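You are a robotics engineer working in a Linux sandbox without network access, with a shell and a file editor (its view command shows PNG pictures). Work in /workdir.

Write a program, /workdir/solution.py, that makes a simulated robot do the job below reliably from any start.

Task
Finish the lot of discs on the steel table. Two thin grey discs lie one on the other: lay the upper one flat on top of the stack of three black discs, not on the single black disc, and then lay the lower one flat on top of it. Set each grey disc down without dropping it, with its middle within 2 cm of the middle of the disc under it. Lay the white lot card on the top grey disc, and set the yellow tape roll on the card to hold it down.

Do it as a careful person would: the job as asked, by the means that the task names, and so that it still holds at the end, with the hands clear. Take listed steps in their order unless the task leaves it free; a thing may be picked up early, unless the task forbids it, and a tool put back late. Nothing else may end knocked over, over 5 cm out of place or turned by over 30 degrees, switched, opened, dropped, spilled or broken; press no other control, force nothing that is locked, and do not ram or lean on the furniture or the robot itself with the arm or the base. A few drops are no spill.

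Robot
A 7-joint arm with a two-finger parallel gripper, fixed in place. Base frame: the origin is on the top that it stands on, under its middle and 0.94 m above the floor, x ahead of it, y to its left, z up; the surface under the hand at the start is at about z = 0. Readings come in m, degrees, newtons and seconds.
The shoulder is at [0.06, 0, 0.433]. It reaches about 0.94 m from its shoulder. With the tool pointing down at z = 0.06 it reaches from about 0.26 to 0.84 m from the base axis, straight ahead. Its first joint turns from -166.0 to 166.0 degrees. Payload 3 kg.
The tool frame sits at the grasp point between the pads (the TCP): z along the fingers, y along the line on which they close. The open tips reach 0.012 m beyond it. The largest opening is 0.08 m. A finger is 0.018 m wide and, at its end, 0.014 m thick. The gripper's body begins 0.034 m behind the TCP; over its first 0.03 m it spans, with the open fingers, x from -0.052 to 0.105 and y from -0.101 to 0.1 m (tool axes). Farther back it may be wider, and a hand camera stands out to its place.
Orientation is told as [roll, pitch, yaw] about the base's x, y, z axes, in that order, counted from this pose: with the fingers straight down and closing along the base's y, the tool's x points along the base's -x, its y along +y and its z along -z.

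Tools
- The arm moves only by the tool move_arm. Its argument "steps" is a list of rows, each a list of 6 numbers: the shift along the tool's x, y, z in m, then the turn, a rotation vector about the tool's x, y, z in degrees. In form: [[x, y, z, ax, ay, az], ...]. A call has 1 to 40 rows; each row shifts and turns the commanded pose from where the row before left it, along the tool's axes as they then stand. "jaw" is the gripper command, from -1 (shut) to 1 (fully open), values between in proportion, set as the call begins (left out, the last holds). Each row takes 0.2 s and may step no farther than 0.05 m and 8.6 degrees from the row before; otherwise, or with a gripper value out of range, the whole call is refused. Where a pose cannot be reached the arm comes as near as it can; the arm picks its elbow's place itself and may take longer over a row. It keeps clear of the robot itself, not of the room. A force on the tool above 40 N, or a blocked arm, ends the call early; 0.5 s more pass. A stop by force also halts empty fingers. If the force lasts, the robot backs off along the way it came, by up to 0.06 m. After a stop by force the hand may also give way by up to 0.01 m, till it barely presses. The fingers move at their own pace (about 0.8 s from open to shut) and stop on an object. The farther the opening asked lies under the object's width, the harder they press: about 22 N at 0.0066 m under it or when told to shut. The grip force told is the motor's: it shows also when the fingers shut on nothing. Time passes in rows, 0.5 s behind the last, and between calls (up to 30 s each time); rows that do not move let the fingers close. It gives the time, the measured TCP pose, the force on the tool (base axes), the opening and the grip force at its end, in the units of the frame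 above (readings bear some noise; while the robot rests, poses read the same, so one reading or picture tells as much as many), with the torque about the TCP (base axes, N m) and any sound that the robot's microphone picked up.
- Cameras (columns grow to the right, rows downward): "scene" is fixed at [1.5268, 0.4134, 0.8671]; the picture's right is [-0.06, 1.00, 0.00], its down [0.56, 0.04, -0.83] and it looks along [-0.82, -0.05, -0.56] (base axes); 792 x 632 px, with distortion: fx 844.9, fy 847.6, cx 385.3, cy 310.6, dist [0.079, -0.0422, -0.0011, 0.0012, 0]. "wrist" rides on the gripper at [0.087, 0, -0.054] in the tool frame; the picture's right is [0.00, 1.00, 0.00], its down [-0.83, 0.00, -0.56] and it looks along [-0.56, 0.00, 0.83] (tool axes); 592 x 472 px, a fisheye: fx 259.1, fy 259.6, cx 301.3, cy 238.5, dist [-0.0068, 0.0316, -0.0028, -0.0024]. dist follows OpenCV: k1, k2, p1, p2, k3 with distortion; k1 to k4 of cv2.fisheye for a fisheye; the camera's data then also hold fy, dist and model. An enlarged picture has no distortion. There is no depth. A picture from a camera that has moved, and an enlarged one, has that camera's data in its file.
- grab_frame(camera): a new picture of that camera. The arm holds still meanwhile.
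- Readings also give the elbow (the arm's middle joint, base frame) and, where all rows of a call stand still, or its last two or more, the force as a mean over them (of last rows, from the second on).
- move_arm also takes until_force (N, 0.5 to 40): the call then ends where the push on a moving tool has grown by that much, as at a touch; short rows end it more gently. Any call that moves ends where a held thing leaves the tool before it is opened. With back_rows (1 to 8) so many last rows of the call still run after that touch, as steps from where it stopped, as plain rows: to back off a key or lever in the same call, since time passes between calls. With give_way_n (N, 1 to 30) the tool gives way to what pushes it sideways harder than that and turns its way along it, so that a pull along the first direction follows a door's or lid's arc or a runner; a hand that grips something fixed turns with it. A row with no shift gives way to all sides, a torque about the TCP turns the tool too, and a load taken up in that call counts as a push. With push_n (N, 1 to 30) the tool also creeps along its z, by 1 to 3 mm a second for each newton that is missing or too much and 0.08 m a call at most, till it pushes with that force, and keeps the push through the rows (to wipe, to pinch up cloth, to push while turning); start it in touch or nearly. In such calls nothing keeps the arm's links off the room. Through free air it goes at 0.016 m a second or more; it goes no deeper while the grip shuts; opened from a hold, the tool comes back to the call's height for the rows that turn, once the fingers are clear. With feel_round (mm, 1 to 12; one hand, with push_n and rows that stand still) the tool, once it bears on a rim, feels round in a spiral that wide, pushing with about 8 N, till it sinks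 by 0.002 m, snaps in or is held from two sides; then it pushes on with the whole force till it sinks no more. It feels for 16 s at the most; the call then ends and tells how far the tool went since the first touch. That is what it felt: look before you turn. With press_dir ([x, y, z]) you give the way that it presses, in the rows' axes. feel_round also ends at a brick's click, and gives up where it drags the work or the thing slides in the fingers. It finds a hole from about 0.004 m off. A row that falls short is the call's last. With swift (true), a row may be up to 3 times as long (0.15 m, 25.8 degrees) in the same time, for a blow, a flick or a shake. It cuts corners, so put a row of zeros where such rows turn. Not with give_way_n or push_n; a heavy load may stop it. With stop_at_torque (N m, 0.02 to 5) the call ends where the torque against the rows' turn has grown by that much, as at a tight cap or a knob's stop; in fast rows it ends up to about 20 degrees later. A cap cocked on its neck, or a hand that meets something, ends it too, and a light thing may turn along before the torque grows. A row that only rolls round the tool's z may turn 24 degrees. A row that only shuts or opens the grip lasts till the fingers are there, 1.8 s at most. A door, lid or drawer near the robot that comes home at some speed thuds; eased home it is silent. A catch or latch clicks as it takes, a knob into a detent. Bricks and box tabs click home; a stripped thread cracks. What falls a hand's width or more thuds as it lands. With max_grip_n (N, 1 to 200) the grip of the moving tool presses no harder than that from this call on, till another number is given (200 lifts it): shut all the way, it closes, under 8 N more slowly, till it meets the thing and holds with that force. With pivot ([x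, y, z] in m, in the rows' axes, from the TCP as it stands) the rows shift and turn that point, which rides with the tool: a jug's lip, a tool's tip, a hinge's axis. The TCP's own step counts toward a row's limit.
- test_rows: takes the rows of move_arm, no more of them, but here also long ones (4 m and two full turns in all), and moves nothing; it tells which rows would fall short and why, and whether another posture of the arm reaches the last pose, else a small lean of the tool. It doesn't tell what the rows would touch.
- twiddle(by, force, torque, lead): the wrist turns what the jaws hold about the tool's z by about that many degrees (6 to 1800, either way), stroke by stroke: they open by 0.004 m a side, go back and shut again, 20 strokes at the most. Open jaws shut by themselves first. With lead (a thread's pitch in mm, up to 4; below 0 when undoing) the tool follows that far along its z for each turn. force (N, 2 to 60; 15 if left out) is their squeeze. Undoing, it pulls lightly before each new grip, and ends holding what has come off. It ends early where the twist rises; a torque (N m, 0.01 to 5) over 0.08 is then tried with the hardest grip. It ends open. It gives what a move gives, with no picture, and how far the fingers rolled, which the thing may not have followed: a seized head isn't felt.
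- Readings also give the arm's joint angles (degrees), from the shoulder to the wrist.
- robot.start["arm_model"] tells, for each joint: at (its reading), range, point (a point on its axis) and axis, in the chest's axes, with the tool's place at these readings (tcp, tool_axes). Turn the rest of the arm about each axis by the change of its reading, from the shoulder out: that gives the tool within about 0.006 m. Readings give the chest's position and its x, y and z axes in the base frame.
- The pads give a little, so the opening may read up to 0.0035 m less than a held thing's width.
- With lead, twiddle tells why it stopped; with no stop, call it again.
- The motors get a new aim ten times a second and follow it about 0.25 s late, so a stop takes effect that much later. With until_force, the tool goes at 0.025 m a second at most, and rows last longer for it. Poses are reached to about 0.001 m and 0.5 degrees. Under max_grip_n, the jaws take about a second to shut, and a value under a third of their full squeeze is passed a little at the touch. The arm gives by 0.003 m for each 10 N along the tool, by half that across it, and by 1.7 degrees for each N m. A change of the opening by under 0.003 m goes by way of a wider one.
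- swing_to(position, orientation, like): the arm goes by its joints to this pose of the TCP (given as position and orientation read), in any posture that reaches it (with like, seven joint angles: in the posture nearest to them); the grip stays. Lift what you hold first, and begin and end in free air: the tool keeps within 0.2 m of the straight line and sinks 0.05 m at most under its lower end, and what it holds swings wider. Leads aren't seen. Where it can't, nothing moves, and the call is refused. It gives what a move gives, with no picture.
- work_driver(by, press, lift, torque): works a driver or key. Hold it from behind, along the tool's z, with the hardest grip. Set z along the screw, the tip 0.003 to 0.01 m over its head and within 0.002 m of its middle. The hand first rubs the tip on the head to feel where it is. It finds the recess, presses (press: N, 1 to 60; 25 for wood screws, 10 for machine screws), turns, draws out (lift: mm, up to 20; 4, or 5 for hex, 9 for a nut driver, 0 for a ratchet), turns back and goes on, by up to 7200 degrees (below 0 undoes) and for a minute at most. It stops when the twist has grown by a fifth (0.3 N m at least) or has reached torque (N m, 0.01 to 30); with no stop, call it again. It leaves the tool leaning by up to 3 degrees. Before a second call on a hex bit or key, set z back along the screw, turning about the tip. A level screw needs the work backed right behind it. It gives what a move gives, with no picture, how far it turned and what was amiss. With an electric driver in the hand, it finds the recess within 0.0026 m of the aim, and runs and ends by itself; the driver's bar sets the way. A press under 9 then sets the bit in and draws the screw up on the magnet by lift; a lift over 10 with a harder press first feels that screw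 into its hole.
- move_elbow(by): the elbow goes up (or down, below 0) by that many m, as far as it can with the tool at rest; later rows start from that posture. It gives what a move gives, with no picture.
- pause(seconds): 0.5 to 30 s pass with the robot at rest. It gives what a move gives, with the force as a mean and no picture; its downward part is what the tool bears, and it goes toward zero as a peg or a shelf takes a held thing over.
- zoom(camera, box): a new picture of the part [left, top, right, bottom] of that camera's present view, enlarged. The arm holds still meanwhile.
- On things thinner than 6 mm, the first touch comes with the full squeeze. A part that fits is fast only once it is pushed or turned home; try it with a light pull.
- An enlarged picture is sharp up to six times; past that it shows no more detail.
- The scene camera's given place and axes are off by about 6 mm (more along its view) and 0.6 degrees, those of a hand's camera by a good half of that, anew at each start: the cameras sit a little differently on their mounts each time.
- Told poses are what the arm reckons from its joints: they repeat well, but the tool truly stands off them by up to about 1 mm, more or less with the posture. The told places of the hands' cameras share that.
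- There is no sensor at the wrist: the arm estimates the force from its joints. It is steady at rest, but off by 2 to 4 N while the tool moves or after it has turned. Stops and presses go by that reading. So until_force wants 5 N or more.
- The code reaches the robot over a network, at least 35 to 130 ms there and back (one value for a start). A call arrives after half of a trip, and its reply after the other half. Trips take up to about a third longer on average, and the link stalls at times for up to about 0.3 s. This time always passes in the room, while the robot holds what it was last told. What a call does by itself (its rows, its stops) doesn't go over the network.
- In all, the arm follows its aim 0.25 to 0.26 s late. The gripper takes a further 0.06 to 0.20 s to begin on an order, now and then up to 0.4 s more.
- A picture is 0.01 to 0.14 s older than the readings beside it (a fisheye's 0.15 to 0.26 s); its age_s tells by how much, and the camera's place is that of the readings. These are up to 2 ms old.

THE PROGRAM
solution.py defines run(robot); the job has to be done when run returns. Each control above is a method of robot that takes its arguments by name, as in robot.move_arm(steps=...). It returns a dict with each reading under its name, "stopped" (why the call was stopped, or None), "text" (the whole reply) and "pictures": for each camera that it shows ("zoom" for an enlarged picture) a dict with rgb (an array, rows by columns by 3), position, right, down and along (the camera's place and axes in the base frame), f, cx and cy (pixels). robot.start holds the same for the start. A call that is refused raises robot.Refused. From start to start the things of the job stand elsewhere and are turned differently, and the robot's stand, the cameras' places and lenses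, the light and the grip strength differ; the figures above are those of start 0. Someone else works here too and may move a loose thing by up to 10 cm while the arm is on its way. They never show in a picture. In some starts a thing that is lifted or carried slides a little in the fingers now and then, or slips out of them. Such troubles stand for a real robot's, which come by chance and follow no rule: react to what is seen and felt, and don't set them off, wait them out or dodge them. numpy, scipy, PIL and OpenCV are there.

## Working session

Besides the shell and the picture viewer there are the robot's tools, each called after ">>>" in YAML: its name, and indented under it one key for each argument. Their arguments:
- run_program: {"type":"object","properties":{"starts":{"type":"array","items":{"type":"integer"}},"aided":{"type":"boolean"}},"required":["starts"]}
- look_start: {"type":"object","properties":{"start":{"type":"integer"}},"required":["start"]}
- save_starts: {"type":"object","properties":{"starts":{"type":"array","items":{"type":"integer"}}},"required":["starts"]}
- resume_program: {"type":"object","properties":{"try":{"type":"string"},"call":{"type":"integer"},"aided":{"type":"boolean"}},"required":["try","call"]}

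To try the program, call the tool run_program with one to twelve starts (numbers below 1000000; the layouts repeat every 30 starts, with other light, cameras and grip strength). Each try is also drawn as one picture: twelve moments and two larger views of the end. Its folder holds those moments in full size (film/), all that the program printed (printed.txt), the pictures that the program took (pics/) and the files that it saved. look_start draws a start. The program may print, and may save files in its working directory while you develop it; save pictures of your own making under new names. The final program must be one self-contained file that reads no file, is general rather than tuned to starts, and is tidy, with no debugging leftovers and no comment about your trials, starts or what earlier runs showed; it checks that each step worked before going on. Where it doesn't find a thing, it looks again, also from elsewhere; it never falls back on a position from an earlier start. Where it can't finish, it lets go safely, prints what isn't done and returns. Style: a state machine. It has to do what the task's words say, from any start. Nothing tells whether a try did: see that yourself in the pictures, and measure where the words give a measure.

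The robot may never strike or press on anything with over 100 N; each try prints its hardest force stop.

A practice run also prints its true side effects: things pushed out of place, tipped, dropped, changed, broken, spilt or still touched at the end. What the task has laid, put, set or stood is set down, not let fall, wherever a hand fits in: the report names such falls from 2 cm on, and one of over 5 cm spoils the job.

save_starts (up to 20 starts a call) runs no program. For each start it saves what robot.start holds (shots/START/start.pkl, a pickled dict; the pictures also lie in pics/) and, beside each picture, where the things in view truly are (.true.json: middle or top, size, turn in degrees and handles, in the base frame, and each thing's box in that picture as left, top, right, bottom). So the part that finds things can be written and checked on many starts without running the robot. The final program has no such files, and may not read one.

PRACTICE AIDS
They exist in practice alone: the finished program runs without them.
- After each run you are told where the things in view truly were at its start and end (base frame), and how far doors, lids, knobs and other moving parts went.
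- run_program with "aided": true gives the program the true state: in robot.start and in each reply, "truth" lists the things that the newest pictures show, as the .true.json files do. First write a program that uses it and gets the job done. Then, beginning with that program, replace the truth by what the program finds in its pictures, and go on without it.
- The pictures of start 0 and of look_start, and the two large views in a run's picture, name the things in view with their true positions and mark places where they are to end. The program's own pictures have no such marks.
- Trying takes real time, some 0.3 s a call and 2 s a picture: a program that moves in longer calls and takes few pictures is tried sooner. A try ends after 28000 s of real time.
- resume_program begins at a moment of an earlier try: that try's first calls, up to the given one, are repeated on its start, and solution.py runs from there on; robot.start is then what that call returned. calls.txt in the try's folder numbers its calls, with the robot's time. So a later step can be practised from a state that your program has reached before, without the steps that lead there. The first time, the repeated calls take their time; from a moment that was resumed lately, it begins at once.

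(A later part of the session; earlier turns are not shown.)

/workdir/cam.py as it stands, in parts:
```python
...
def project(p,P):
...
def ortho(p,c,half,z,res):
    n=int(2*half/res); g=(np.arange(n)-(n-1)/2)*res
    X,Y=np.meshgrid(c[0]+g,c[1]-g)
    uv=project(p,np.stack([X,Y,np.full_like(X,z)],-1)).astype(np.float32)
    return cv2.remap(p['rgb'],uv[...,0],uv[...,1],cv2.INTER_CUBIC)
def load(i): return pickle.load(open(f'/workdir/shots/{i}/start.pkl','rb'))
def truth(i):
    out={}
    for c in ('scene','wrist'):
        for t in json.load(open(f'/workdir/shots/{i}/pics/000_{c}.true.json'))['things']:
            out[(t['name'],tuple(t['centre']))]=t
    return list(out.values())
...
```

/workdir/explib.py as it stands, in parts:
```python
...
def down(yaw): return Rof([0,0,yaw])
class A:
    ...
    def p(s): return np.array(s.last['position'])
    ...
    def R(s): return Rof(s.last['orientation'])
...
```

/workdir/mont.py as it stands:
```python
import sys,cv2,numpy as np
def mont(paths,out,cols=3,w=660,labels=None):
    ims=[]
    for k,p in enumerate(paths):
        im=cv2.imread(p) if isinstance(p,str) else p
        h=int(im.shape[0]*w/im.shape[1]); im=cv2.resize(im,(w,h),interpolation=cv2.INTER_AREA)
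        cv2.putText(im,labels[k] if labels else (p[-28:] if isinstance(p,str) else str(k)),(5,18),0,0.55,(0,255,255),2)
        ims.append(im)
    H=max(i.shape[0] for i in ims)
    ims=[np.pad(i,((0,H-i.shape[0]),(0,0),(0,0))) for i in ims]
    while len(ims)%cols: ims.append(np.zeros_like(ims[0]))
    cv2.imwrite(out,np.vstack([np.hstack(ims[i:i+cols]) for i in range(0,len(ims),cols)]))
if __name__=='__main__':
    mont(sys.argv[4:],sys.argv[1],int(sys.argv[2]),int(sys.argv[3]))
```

```bash
cd /workdir; f(){ sed -n "$2" runs/006_start$1/printed.txt | sed -e "s/, ('black[^)]*)//g" -e 's/stopped in row/STOP/' | cut -c1-190; echo; }; f 2 '3,20p'; f 6 '7,14p'; f 9 '21,34p'; f 7 '38,46p'; grep -h "^jaw 0.0000" runs/006_*/printed.txt | awk '{print $(NF-3)}' | tr '\n' ' '
```

```text
go [0.2293 0.2583 0.2   ] t 5.4 [0.2289, 0.2579, 0.1991] [-0.4, 0.2, 135.4] F [-6.2, -0.3, -5.4] op 0.0559 g 0.0 q3 -5.5  []
   T [('thin g', [0.254, 0.283, 0.02], -135.0, 0), ('thin g', [0.29, 0.233, 0.007], -135.0, 0), ('index ', [0.528, 0.516, 0.001], -100.0, 0), ('tape r', [0.366, 0.502, 0.02], -36.0, 0)]
go [0.2293 0.2583 0.046 ] t 6.9 [0.2292, 0.2582, 0.0541] [0.4, 0.2, 134.6] F [-6.7, -1.3, -4.3] op 0.0559 g 0.1 q3 2.0  []
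   T [('thin g', [0.254, 0.283, 0.02], -135.0, 0), ('thin g', [0.29, 0.233, 0.007], -135.0, 0), ('index ', [0.528, 0.516, 0.001], -100.0, 0), ('tape r', [0.366, 0.502, 0.02], -36.0, 0)]
go [0.2293 0.2583 0.029 ] t 9.4 [0.2294, 0.2582, 0.0539] [0.4, 0.2, 134.6] F [0.2, -0.1, 0.1] op 0.0559 g 0.0 q3 2.0  []
go [0.2293 0.2583 0.022 ] t 16.4 [0.2294, 0.2582, 0.0539] [0.4, 0.2, 134.6] F [-0.7, 0.1, 0.2] op 0.0559 g 0.0 q3 2.0  []
jaw 0.0000 t 17.8 [0.2294, 0.2582, 0.0539] [0.4, 0.2, 134.6] F [-0.7, 0.1, 0.0] op 0.0 g 26.6 q3 2.0  []
go [0.2294 0.2582 0.0739] t 19.4 [0.2292, 0.2583, 0.0738] [-0.1, -0.2, 135.1] F [1.4, -0.2, -3.4] op 0.0 g 26.4 q3 2.2  []
go [0.2293 0.2583 0.088 ] t 20.4 [0.2287, 0.2578, 0.0877] [0.0, -0.2, 135.1] F [0.3, 1.0, -1.0] op 0.0 g 26.9 q3 2.1  []
   T [('thin g', [0.254, 0.283, 0.02], -135.0, 0), ('thin g', [0.29, 0.233, 0.007], -135.0, 0), ('index ', [0.528, 0.516, 0.001], -100.0, 0), ('tape r', [0.366, 0.502, 0.02], -36.0, 0)]
go [0.679  0.2729 0.088 ] t 27.3 [0.6788, 0.2719, 0.0888] [-0.1, 0.3, 113.5] F [-1.2, 0.8, 0.7] op 0.0 g 26.4 q3 -5.9  []
   T [('thin g', [0.254, 0.283, 0.02], -135.0, 0), ('thin g', [0.29, 0.233, 0.007], -135.0, 0), ('index ', [0.528, 0.516, 0.001], -100.0, 0), ('tape r', [0.366, 0.502, 0.02], -36.0, 0)]
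go [0.679  0.2729 0.06  ] t 30.9 [0.6794, 0.2719, 0.0725] [0.1, 0.1, 113.6] F [2.4, 1.2, 1.5] op 0.0 g 26.6 q3 -5.2 STOP 15: the force on the tool changed by as much as was asked; the comman
jaw 0.0560 t 32.3 [0.679, 0.272, 0.0725] [0.0, 0.1, 114.0] F [1.3, -0.6, -0.6] op 0.0562 g 0.1 q3 -5.1  []
go [0.679  0.272  0.1325] t 33.5 [0.6786, 0.2721, 0.132] [0.1, 0.1, 113.5] F [0.8, -0.2, -1.2] op 0.0562 g 0.1 q3 -5.4  []
   T [('thin g', [0.254, 0.283, 0.02], -135.0, 0), ('thin g', [0.29, 0.233, 0.007], -135.0, 0), ('index ', [0.528, 0.516, 0.001], -100.0, 0), ('tape r', [0.366, 0.502, 0.02], -36.0, 0)]
go [0.2293 0.2583 0.2   ] t 36.7 [0.2301, 0.2562, 0.2003] [-0.3, -0.1, 135.1] F [0.7, -1.2, -1.8] op 0.0562 g 0.0 q3 8.0  []
   T [('thin g', [0.254, 0.283, 0.02], -135.0, 0), ('thin g', [0.29, 0.233, 0.007], -135.0, 0), ('index ', [0.528, 0.516, 0.001], -100.0, 0), ('tape r', [0.366, 0.502, 0.02], -36.0, 0)]

go [0.2293 0.2583 0.029 ] t 9.4 [0.2292, 0.2592, 0.0526] [-0.1, -0.2, 135.0] F [0.2, 0.0, 0.0] op 0.056 g 0.0 q3 -3.2  []
go [0.2293 0.2583 0.022 ] t 16.2 [0.2291, 0.2592, 0.0526] [-0.1, -0.2, 135.0] F [-0.2, 0.3, 0.1] op 0.056 g 0.0 q3 -3.2  []
jaw 0.0000 t 17.6 [0.2293, 0.259, 0.0517] [-0.1, -0.2, 135.0] F [0.0, 1.3, 0.0] op 0.0 g 23.1 q3 -3.2  []
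go [0.2293 0.259  0.0717] t 18.9 [0.2293, 0.2592, 0.0721] [-0.2, -0.2, 135.0] F [0.3, 0.4, -0.7] op 0.0 g 22.9 q3 -3.1  []
go [0.2293 0.2583 0.088 ] t 19.9 [0.2295, 0.2584, 0.0879] [0.3, 0.3, 135.0] F [0.1, 0.9, 0.2] op 0.0 g 23.7 q3 -3.6  []
   T [('thin g', [0.254, 0.283, 0.02], -135.0, 0), ('thin g', [0.29, 0.233, 0.007], -135.0, 0), ('index ', [0.465, 0.567, 0.001], -109.0, 0), ('tape r', [0.487, 0.408, 0.02], -40.0, 0)]
go [0.679  0.2729 0.088 ] t 26.6 [0.6784, 0.2716, 0.0872] [0.0, 0.0, 113.8] F [-0.5, 0.2, -1.3] op 0.0 g 23.4 q3 4.2  []
   T [('thin g', [0.254, 0.283, 0.02], -135.0, 0), ('thin g', [0.29, 0.233, 0.007], -135.0, 0), ('index ', [0.465, 0.567, 0.001], -109.0, 0)]

go [0.2773 0.2603 0.046 ] t 39.3 [0.277, 0.2597, 0.0455] [0.1, -0.2, 134.9] F [-1.8, 0.7, 0.2] op 0.0564 g 0.1 q3 5.8  []
   T [('thin g', [0.302, 0.285, 0.02], -135.0, 0), ('thin g', [0.29, 0.233, 0.007], -135.0, 0), ('index ', [0.403, 0.477, 0.001], -26.0, 0), ('tape r', [0.483, 0.34, 0.02], -135.0, 0)]
go [0.2773 0.2603 0.029 ] t 41.1 [0.277, 0.2606, 0.0298] [0.2, -0.2, 135.0] F [1.1, 0.6, 0.2] op 0.0564 g 0.1 q3 6.7  []
go [0.2773 0.2603 0.022 ] t 42.9 [0.2772, 0.2606, 0.0261] [0.2, 0.3, 135.0] F [-0.3, -0.1, 0.7] op 0.0564 g 0.0 q3 6.9 STOP 6: the force on the tool changed by as much as was asked; the comm
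jaw 0.0000 t 48.5 [0.2771, 0.2606, 0.0264] [0.1, 0.0, 134.9] F [0.5, 4.0, -0.4] op 0.0463 g 22.1 q3 7.1  []
go [0.2771 0.2606 0.0464] t 49.8 [0.2763, 0.2592, 0.0388] [1.2, 0.2, 135.0] F [0.2, -1.5, -18.2] op 0.0463 g 21.7 q3 5.9  []
go [0.2773 0.2603 0.101 ] t 51.8 [0.2774, 0.2599, 0.1017] [0.3, 0.1, 135.1] F [-0.9, -1.5, -18.4] op 0.0463 g 22.3 q3 13.8  []
   T [('thin g', [0.302, 0.283, 0.093], -135.0, 2), ('thin g', [0.29, 0.233, 0.007], -135.0, 0), ('index ', [0.403, 0.477, 0.001], -26.0, 0), ('tape r', [0.483, 0.34, 0.02], -135.0, 0)]
go [0.679  0.2729 0.101 ] t 57.9 [0.6774, 0.2746, 0.1072] [-0.2, -0.6, 113.7] F [-0.9, -0.4, -19.0] op 0.0463 g 22.2 q3 26.5  []
   T [('thin g', [0.708, 0.287, 0.098], -157.0, 2), ('thin g', [0.29, 0.233, 0.007], -135.0, 0), ('index ', [0.403, 0.477, 0.001], -26.0, 0), ('tape r', [0.483, 0.34, 0.02], -135.0, 0)]
go [0.679  0.2729 0.073 ] t 62.1 [0.6797, 0.2729, 0.0755] [-0.8, -0.3, 114.1] F [1.5, -0.1, -14.5] op 0.0463 g 22.6 q3 24.6  []
jaw 0.0560 t 63.9 [0.6823, 0.2744, 0.0769] [-0.7, -0.2, 113.9] F [2.9, 1.2, 0.4] op 0.0569 g 0.9 q3 24.6  []
go [0.6823 0.2744 0.1369] t 64.8 [0.6796, 0.2726, 0.1398] [-0.4, 0.1, 113.8] F [0.8, 0.8, 1.0] op 0.0564 g 0.1 q3 27.4  []
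   T [('thin g', [0.707, 0.285, 0.067], -156.0, 0), ('thin g', [0.29, 0.233, 0.007], -135.0, 0), ('index ', [0.403, 0.477, 0.001], -26.0, 0), ('tape r', [0.483, 0.34, 0.02], -135.0, 0)]

go [0.544 0.579 0.02 ] t 68.7 [0.5436, 0.5798, 0.0203] [-0.1, -0.2, -2.0] F [-1.3, -0.6, 0.7] op 0.08 g 0.0 q3 -6.9  []
   T [('thin g', [0.748, 0.323, 0.067], -155.0, 0), ('thin g', [0.747, 0.322, 0.08], -155.0, 0), ('index ', [0.602, 0.611, 0.001], -2.0, 0), ('tape r', [0.503, 0.424, 0.02], -139.0, 0)]
go [0.544 0.579 0.005] t 71.5 [0.5441, 0.5793, 0.0147] [0.2, -0.1, -1.9] F [0.6, 0.6, 2.6] op 0.08 g 0.1 q3 -6.6 STOP 11: the force on the tool changed by as much as was asked; the commanded
jaw 0.0000 t 72.8 [0.5441, 0.5791, 0.0147] [-0.1, 0.0, -1.9] F [1.7, 0.4, 4.7] op 0.0 g 23.2 q3 -6.7  []
go [0.544  0.579  0.1157] t 75.6 [0.5433, 0.579, 0.1155] [-0.1, 0.1, -1.9] F [1.9, -0.1, -1.9] op 0.0 g 23.1 q3 -7.1  []
   T [('thin g', [0.748, 0.323, 0.067], -155.0, 0), ('thin g', [0.747, 0.322, 0.08], -155.0, 0), ('index ', [0.604, 0.601, 0.001], -2.0, 0), ('tape r', [0.503, 0.424, 0.02], -139.0, 0)]
go [0.7279 0.3135 0.1157] t 80.6 [0.7285, 0.3137, 0.1147] [0.3, -0.1, 25.1] F [3.2, 2.5, 0.7] op 0.0 g 23.4 q3 -2.5  []
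   T [('thin g', [0.748, 0.323, 0.067], -155.0, 0), ('thin g', [0.747, 0.322, 0.08], -155.0, 0), ('index ', [0.604, 0.601, 0.001], -2.0, 0), ('tape r', [0.503, 0.424, 0.02], -139.0, 0)]
go [0.7279 0.3135 0.0957] t 85.5 [0.7279, 0.3135, 0.0984] [0.2, -0.1, 25.0] F [-1.6, -3.4, 0.8] op 0.0 g 23.4 q3 -2.5 STOP 20: the force on the tool changed by as much as was asked; the comm

24.6 24.7 24.9 24.9 32.1 32.2 31.8 31.5 26.6 27.2 34.3 34.0 22.7 22.9 22.8 23.0 25.8 25.8 25.8 26.4 23.1 25.6 32.3 31.8 29.9 29.7 23.2 29.6 22.0 22.1 21.8 22.4 
```

```bash
cd /workdir; python3 - <<'E'
from cam import *
from mont import mont
def poly(im,p,P,col,closed=True):
    P=np.array(P,float); 
    if closed: P=np.vstack([P,P[:1]])
    Q=np.vstack([np.linspace(a,b,12) for a,b in zip(P[:-1],P[1:])])
    cv2.polylines(im,[np.int32(project(p,Q)*16)],False,col,1,cv2.LINE_AA,4)
ims=[]
for i in (0,9,15,19,7,22):
    s=load(i); p=s['pictures']['scene']; im=p['rgb'][...,::-1].copy(); im=np.uint8(255*(im/255.)**0.6)
    for z in (0.06,0.1):
        poly(im,p,[[0.17,0.17,z],[0.17,-0.13,z],[-0.13,-0.13,z],[-0.13,0.17,z]],(0,255,0))
    T=[t for t in truth(i) if t['name']=='thin grey disc']; lo=min(T,key=lambda t:t['centre'][2])['centre']
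    q=np.array(lo[:2])+([0.202,-0.308] if i!=19 else [-0.075,-0.36])
    a=np.linspace(0,2*np.pi,24)
    for z,r in ((0.05,0.025),(0.15,0.052),(0.30,0.052),(0.4,0.02)):
        poly(im,p,np.c_[q[0]+r*np.cos(a),q[1]+r*np.sin(a),0*a+z],(0,0,255))
    ims.append(im)
mont(ims,'v/a.png',3,660)
E
```

```text
(no output)
```

View /workdir/v/a.png

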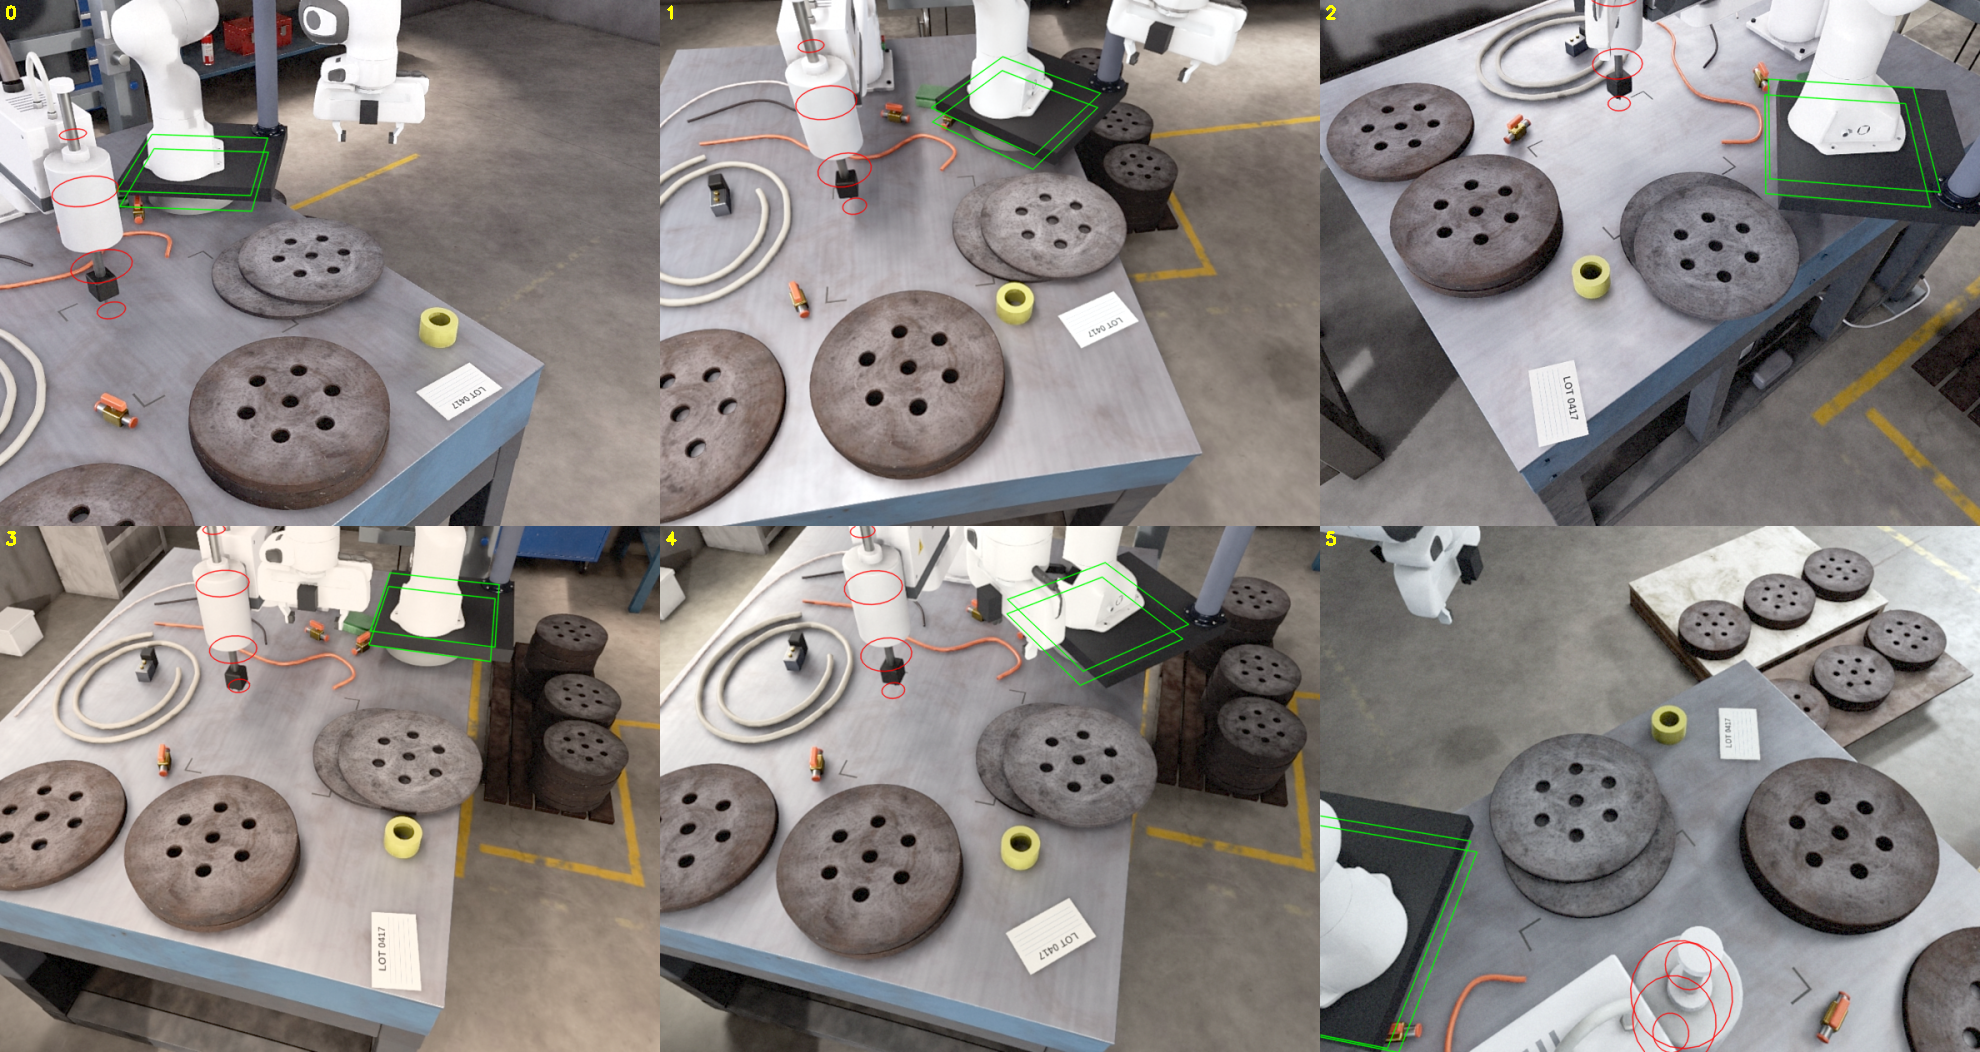

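```bash
cd /workdir; f(){ sed -n "$2" runs/006_start$1/printed.txt | sed -e "s/, ('black[^)]*)//g" -e "s/, ('index[^)]*)//g" -e "s/, ('tape[^)]*)//g" -e 's/stopped in row/STOP/' | cut -c1-150; echo; }; f 15 '1,16p';  python3 - <<'E'
from cam import *
from mont import mont
ims=[]
for i in (22,7,15,20):
    s=load(i); p=s['pictures']['scene']
    im=ortho(p,[0.05,0.1],0.25,0.1,0.001)[...,::-1].copy(); im=np.uint8(255*(im/255.)**0.5)
    for k in range(0,500,50):
        cv2.line(im,(k,0),(k,500),(0,255,0),1); cv2.line(im,(0,k),(500,k),(0,255,0),1)
        cv2.putText(im,'%.2f'%(0.05-0.25+k/1000),(k+1,495),0,0.35,(0,255,255)); cv2.putText(im,'%.2f'%(0.35-k/1000),(1,k-1),0,0.35,(0,255,255))
    ims.append(im)
mont(ims,'v/a.png',4,500)
E
```

```text
   T [('thin g', [0.254, 0.283, 0.02], -135.0, 0), ('thin g', [0.29, 0.233, 0.007], -135.0, 0)]
go [0.301  0.3515 0.3076] t 2.5 [0.3009, 0.3516, 0.3073] [0.0, 0.0, 0.0] F [-0.7, -1.4, -0.9] op 0.08 g 0.1 q3 29.4  []
go [0.2293 0.2583 0.2   ] t 6.5 [0.2291, 0.2582, 0.2004] [0.0, -0.2, 135.3] F [-0.1, -3.1, -0.2] op 0.056 g 0.1 q3 11.4  []
   T [('thin g', [0.254, 0.283, 0.02], -135.0, 0), ('thin g', [0.29, 0.233, 0.007], -135.0, 0)]
go [0.2293 0.2583 0.046 ] t 9.3 [0.2306, 0.258, 0.0454] [0.1, 0.2, 134.7] F [0.4, -4.4, 0.9] op 0.056 g 0.0 q3 -32.8  []
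   T [('thin g', [0.254, 0.283, 0.02], -135.0, 0), ('thin g', [0.29, 0.233, 0.007], -135.0, 0)]
go [0.2293 0.2583 0.029 ] t 11.2 [0.2305, 0.2581, 0.0457] [0.0, 0.3, 134.8] F [-0.2, 0.5, -0.5] op 0.056 g 0.0 q3 -33.0  []
go [0.2293 0.2583 0.022 ] t 16.4 [0.2301, 0.2577, 0.0253] [0.0, 0.2, 134.8] F [-0.6, 0.6, -0.3] op 0.056 g 0.0 q3 -29.5 STOP 23: the force on the tool
jaw 0.0000 t 21.9 [0.2304, 0.2586, 0.0256] [-0.1, 0.1, 135.0] F [0.6, 2.0, 0.1] op 0.0462 g 32.1 q3 -29.5  []
go [0.2304 0.2586 0.0456] t 23.3 [0.2291, 0.257, 0.0388] [0.9, 0.2, 134.9] F [-0.5, -0.6, -20.6] op 0.0462 g 32.1 q3 -28.5  []
go [0.2293 0.2583 0.088 ] t 24.8 [0.2307, 0.2582, 0.088] [-0.7, -0.1, 135.2] F [-1.0, -0.3, -20.4] op 0.0474 g 31.7 q3 -25.3  []
   T [('thin g', [0.253, 0.282, 0.082], -134.0, 8), ('thin g', [0.29, 0.233, 0.007], -135.0, 0)]
go [0.679  0.2729 0.088 ] t 31.4 [0.678, 0.2717, 0.0888] [0.7, -0.2, 113.9] F [-0.8, -0.3, -19.6] op 0.0462 g 32.1 q3 22.4  []
   T [('thin g', [0.708, 0.286, 0.077], -156.0, 0), ('thin g', [0.29, 0.233, 0.007], -135.0, 0)]
go [0.679  0.2729 0.06  ] t 34.4 [0.68, 0.273, 0.0777] [-0.1, -0.1, 113.9] F [-4.2, -0.6, -3.5] op 0.0462 g 31.7 q3 21.7 STOP 12: the force on the too
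jaw 0.0560 t 36.3 [0.6817, 0.2739, 0.0795] [-0.3, -0.1, 113.9] F [2.6, 0.6, 1.4] op 0.0566 g 1.1 q3 21.7  []
```

View /workdir/v/a.png

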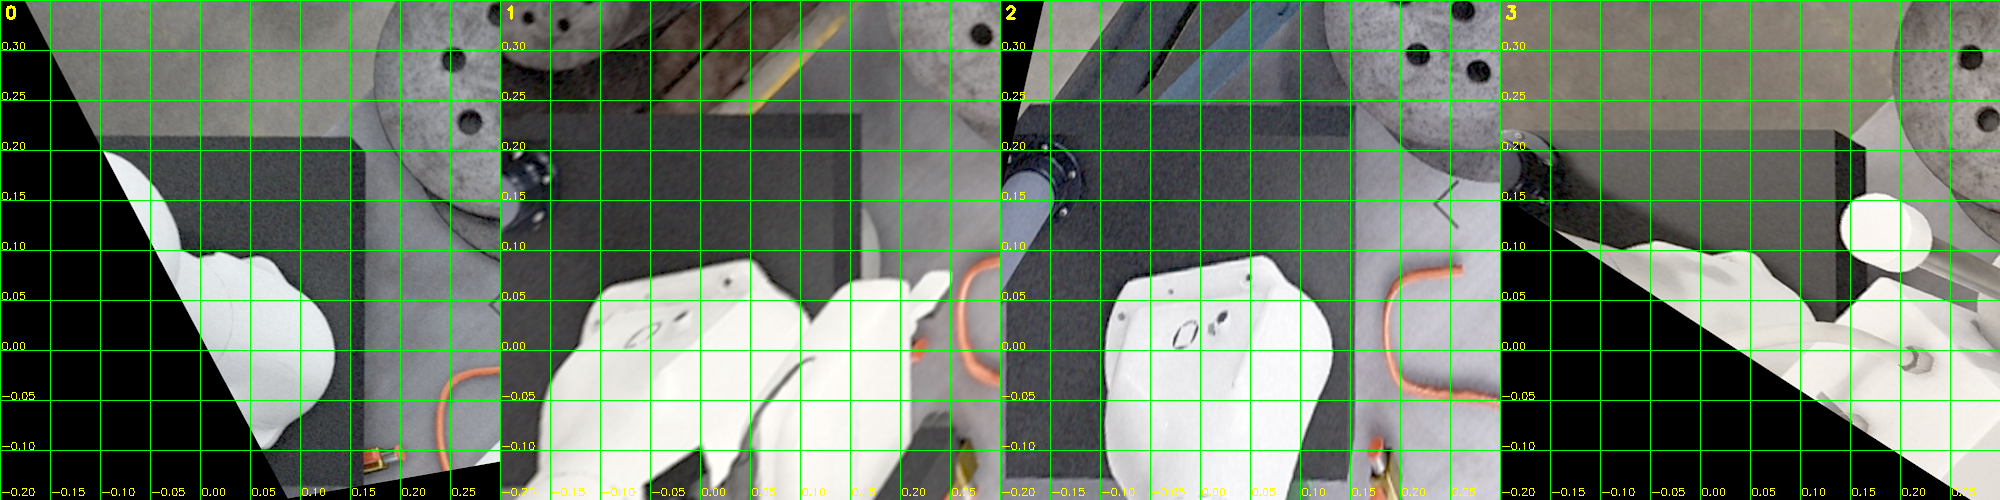

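```bash
cd /workdir; ls runs/006_start10/pics/*.png | xargs -n1 basename | tr '\n' ' '; P(){ ls runs/006_start$1/pics/*wrist.png | sed -n "$2"; }; python3 mont.py v/a.png 4 480 $(P 10 '4,7p') $(P 5 '5,6p') $(P 15 '5p') $(P 3 '14p')
```

```text
000_scene.png 000_wrist.png 004_wrist.png 006_wrist.png 014_scene.png 017_scene.png 022_wrist.png 024_wrist.png 027_wrist.png 034_scene.png 037_scene.png 042_wrist.png 045_wrist.png 048_wrist.png 053_wrist.png 056_wrist.png 061_wrist.png 064_wrist.png 067_wrist.png 072_wrist.png 074_wrist.png 079_wrist.png 
```

View /workdir/v/a.png

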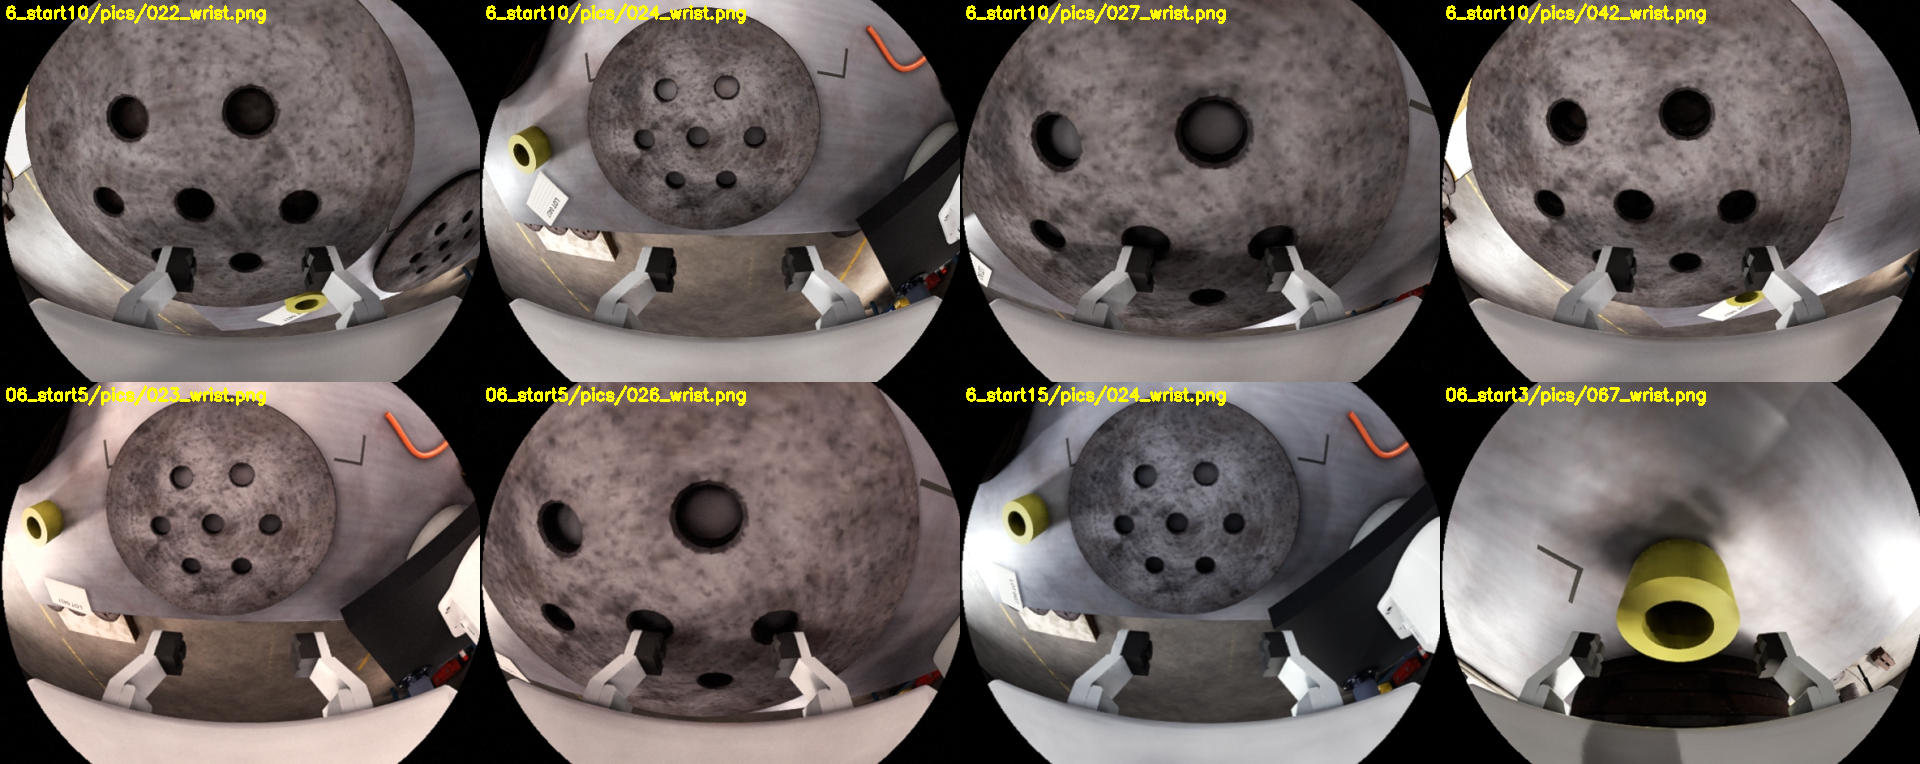

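```bash
cd /workdir; cat > e5.py <<'E'
def run(robot):
    a=A(robot); out=open('log.txt','w')
    def P(*x): print(*x,file=out,flush=True)
    cp,cR=a.p,a.R
    def rel(p,R,n,zeros=0,**k):
        nonlocal cp,cR
        rv=Rot.from_matrix(cR.T@R).as_rotvec(); rows=[];Rc=cR
        for i in range(n):
            rows.append([float(x) for x in list(Rc.T@(p-cp)/n)+list(np.degrees(rv)/n)]); Rc=Rc@Rot.from_rotvec(rv/n).as_matrix()
        a.last=robot.move_arm(steps=rows+[[0]*6]*zeros,**k); cp,cR=np.array(p,float),R
        P('rel',np.round(p,3),n,zeros,'err mm',np.round((a.p-cp)*1000,1),'deg',np.round(np.degrees(Rot.from_matrix(a.R@R.T).as_rotvec()),2),a.last['t'],a.last['joint angles'],a.last['stopped'])
    def swing(p,yaw,like=None):
        nonlocal cp,cR
        k={'like':like} if like else {}
        a.last=robot.swing_to(position=[float(x) for x in p],orientation=[0,0,yaw],**k); cp,cR=np.array(p,float),down(yaw)
        P('swing',p,yaw,like,'err mm',np.round((a.p-cp)*1000,1),a.last['orientation'],a.last['t'],a.last['joint angles'],a.last['stopped'])
    swing([0.3,0.32,0.2],135,[53,0,0,155,0,25,-82]); P(a.last['text'])
    rel(np.array([0.3,0.32,0.1]),down(135),4)
    rel(np.array([0.3,0.32,0.06]),down(135),4)
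    for d in ([.002,0,0],[0,.002,0],[-.001,0,0],[0,-.001,0],[.0005,.0005,0],[0,0,-.003],[0,0,-.003],[0,0,0]):
        rel(cp+d,cR,1)
    rel(cp+[0,0,0.06],cR,3,3)
    rel(cp,down(45),12); rel(cp,down(45),1)
    swing([0.55,0.5,0.2],220,[45,40,0,90,0,50,-175])
    rel(np.array([0.55,0.5,0.1]),cR,4)
    rel(np.array([0.55,0.5,0.06]),cR,4)
    for d in ([.002,0,0],[0,.002,0],[-.001,0,0],[0,-.001,0],[0,0,-.003],[0,0,-.003]):
        rel(cp+d,cR,1)
    rel(cp+[0,0,0.12],cR,4)
    swing([0.55,0.5,0.2],-50,[45,40,0,90,0,50,95])
    swing([0.28,0.28,0.2],135)
    for r in (0.30,0.31,0.32,0.33,0.34):
      for rl in (0,90,180,-90):
        p=np.array([0.06+r*np.cos(.99),r*np.sin(.99),0.026]); R=down(57+rl)
        rows=a.rows(p+[0,0,0.15],R,n=6)+[[0,0,0.15,0,0,0]]
        t=robot.test_rows(steps=rows); P(r,rl,t['text'][:230])
    P(t.keys())
    try: robot.swing_to(position=[1.2,0,0.2],orientation=[0,0,0])
    except robot.Refused as e: P('refused',e)
E
cat explib.py e5.py > solution.py
```

```text
(no output)
```

>>> run_program:
  starts: [2]
  aided: true

```text
start 2: the program ran to its end; ended at 47 s after 47 calls; force stops 0; side effects: none; picture: runs/007_start2/film.png
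truly, at the start (base frame, m): thin grey disc middle [0.254, 0.283, 0.02], turned -135.0 degrees; black disc middle [0.711, 0.287, 0.05], turned -125.0 degrees; thin grey disc middle [0.29, 0.233, 0.007], turned -135.0 degrees; index card middle [0.528, 0.516, 0.001], turned -100.0 degrees; tape roll middle [0.366, 0.502, 0.02], turned -36.0 degrees
truly, at the end (base frame, m): thin grey disc middle [0.254, 0.283, 0.02], turned -135.0 degrees; black disc middle [0.711, 0.287, 0.05], turned -125.0 degrees; thin grey disc middle [0.29, 0.233, 0.007], turned -135.0 degrees; index card middle [0.528, 0.516, 0.001], turned -100.0 degrees; tape roll middle [0.366, 0.502, 0.02], turned -36.0 degrees; marker quill middle [0.491, -0.074, 0.223], slid to -0.0 (shut 0.0, open 0.055)
truly, parts that move: marker quill slides from 0 (shut) to 55 (open) mm: -0 at the start, -0 to -0 on the way, -0 at the end
```

```bash
cd /workdir; ls runs/007_start2; cat runs/007_start2/log.txt
```

```text
calls.txt
film
film.png
log.txt
pics
printed.txt
solution.py
swing [0.3, 0.32, 0.2] 135 [53, 0, 0, 155, 0, 25, -82] err mm [-0.1 -0.1  0.1] [-0.2, 0.0, 134.8] 4.3 [47.6, 4.4, 5.2, 156.3, -1.2, 19.2, -80.8] None
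t: 4.3
position: [0.2999, 0.3199, 0.2001]
orientation: [-0.2, 0.0, 134.8]
contact_force: [-6.5, 0.4, -4.9]
torque: [-0.05, -0.22, -0.12]
opening: 0.0799
grasp_force: 0.1
joint angles: [47.6, 4.4, 5.2, 156.3, -1.2, 19.2, -80.8]
elbow: [0.126, 0.0831, 0.742]
chest position: [0.0001, 0.0001, 0.4328]
chest axes: [[1.0, 0.0, 0.0], [0.0, 1.0, 0.0], [0.0, 0.0, 1.0]]
rel [0.3  0.32 0.1 ] 4 0 err mm [-0.4 -0.2 -0.4] deg [ 0.07 -0.07 -0.2 ] 5.7 [52.2, 24.8, 0.3, 152.0, -2.8, 3.1, -79.5] None
rel [0.3  0.32 0.06] 4 0 err mm [ 0.4 -0.2 -0.3] deg [ 0.07 -0.07 -0.2 ] 7.1 [52.6, 33.0, -0.2, 148.8, -3.4, -2.0, -79.0] None
rel [0.302 0.32  0.06 ] 1 0 err mm [-0.2 -0.6 -0.3] deg [ 0.07 -0.07 -0.2 ] 7.9 [52.4, 33.1, -0.2, 148.7, -3.5, -1.9, -79.1] None
rel [0.302 0.322 0.06 ] 1 0 err mm [ 0.1 -0.3 -0.4] deg [ 0.07 -0.07 -0.2 ] 8.7 [52.5, 33.1, -0.2, 148.4, -3.5, -1.6, -79.0] None
rel [0.301 0.322 0.06 ] 1 0 err mm [-0.7 -0.5 -0.2] deg [ 0.07 -0.07 -0.2 ] 9.5 [52.7, 33.1, -0.2, 148.5, -3.4, -1.8, -78.8] None
rel [0.301 0.321 0.06 ] 1 0 err mm [ 0.5  0.  -0.4] deg [ 0.14 -0.14 -0.2 ] 10.3 [52.5, 33.1, -0.2, 148.5, -3.5, -1.8, -78.9] None
rel [0.302 0.322 0.06 ] 1 0 err mm [-0.1 -0.5 -0.4] deg [ 0.07 -0.07 -0.2 ] 11.1 [52.6, 33.1, -0.2, 148.5, -3.5, -1.8, -78.9] None
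rel [0.302 0.322 0.057] 1 0 err mm [ 0.  -0.3 -0.1] deg [ 0.07 -0.07 -0.2 ] 11.9 [52.6, 33.7, -0.3, 148.3, -3.5, -2.1, -78.9] None
rel [0.302 0.322 0.054] 1 0 err mm [ 0.2 -0.2 -0.2] deg [ 0.07 -0.07 -0.2 ] 12.7 [52.6, 34.3, -0.3, 148.0, -3.6, -2.4, -78.8] None
rel [0.302 0.322 0.054] 1 0 err mm [ 0.1 -0.3 -0.1] deg [ 0.07 -0.07 -0.2 ] 13.5 [52.6, 34.3, -0.3, 148.0, -3.6, -2.4, -78.8] None
rel [0.302 0.322 0.114] 3 3 err mm [ 0.1 -0.6 -0.4] deg [ 0.07 -0.07 -0.2 ] 15.3 [51.1, 22.0, 1.0, 152.6, -4.2, 5.3, -78.6] None
rel [0.302 0.322 0.114] 12 0 err mm [-0.6  0.2 -0.2] deg [-0.07 -0.07 -0.2 ] 18.3 [70.3, 23.0, -10.3, 150.9, 31.0, 7.5, -14.8] None
rel [0.302 0.322 0.114] 1 0 err mm [-0.6  0.3 -0.2] deg [-0.07 -0.07 -0.  ] 19.1 [70.2, 23.0, -10.3, 150.9, 30.9, 7.5, -15.0] None
swing [0.55, 0.5, 0.2] 220 [45, 40, 0, 90, 0, 50, -175] err mm [ 0.3 -0.3 -0.9] [0.2, -0.2, -140.2] 23.5 [42.6, 43.0, 3.6, 90.0, -3.5, 47.3, -172.2] None
rel [0.55 0.5  0.1 ] 4 0 err mm [0.4 1.  0.6] deg [-0.28  0.03 -0.2 ] 24.9 [43.5, 54.3, 2.6, 85.9, -3.5, 40.0, -172.1] None
rel [0.55 0.5  0.06] 4 0 err mm [-0.1  0.4  0.3] deg [-0.22 -0.05 -0.2 ] 26.3 [43.2, 59.5, 2.8, 83.1, -4.2, 37.6, -171.8] None
rel [0.552 0.5   0.06 ] 1 0 err mm [0.3 0.2 0. ] deg [-0.28  0.03 -0.2 ] 27.1 [43.1, 59.8, 2.8, 82.6, -4.2, 38.0, -171.9] None
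rel [0.552 0.502 0.06 ] 1 0 err mm [ 0.1 -0.6  0.1] deg [-0.28  0.03 -0.2 ] 27.9 [43.2, 60.0, 2.9, 82.2, -4.3, 38.1, -171.8] None
rel [0.551 0.502 0.06 ] 1 0 err mm [0.6 0.3 0. ] deg [-0.28  0.03 -0.2 ] 28.7 [43.2, 60.0, 2.9, 82.2, -4.3, 38.1, -171.7] None
rel [0.551 0.501 0.06 ] 1 0 err mm [0.4 0.  0. ] deg [-0.28  0.03 -0.2 ] 29.5 [43.1, 59.8, 2.9, 82.6, -4.3, 37.9, -171.8] None
rel [0.551 0.501 0.057] 1 0 err mm [ 0.5 -0.2 -0.2] deg [-0.28  0.03 -0.2 ] 30.3 [43.1, 60.3, 2.9, 82.3, -4.3, 37.8, -171.8] None
rel [0.551 0.501 0.054] 1 0 err mm [ 0.3 -0.1 -0.4] deg [-0.28  0.03 -0.2 ] 31.1 [43.1, 60.7, 2.9, 82.0, -4.4, 37.6, -171.7] None
rel [0.551 0.501 0.174] 4 0 err mm [-0.2 -0.1 -0.4] deg [-0.28  0.03 -0.2 ] 32.5 [43.3, 45.9, 2.8, 89.1, -3.0, 45.3, -172.4] None
swing [0.55, 0.5, 0.2] -50 [45, 40, 0, 90, 0, 50, 95] err mm [0.1 0.4 0. ] [0.0, -0.2, -50.1] 39.5 [48.2, 42.9, -3.1, 90.2, 2.7, 47.0, 94.2] None
swing [0.28, 0.28, 0.2] 135 None err mm [-0.2  0.   0.1] [0.1, -0.2, 135.2] 44.5 [49.9, -1.0, 2.0, 164.0, 0.9, 17.1, -84.1] None
0.3 0 every row is in reach
0.3 90 every row is in reach
0.3 180 every row is in reach
0.3 -90 every row is in reach
0.31 0 every row is in reach
0.31 90 every row is in reach
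0.31 180 every row is in reach
0.31 -90 every row is in reach
0.32 0 every row is in reach
0.32 90 every row is in reach
0.32 180 every row is in reach
0.32 -90 every row is in reach
0.33 0 every row is in reach
0.33 90 every row is in reach
0.33 180 every row is in reach
0.33 -90 every row is in reach
0.34 0 every row is in reach
0.34 90 every row is in reach
0.34 180 every row is in reach
0.34 -90 every row is in reach
dict_keys(['stopped', 'text', 'every row is in reach', 'truth', 'pictures'])
refused it found no way there; nothing moved
```

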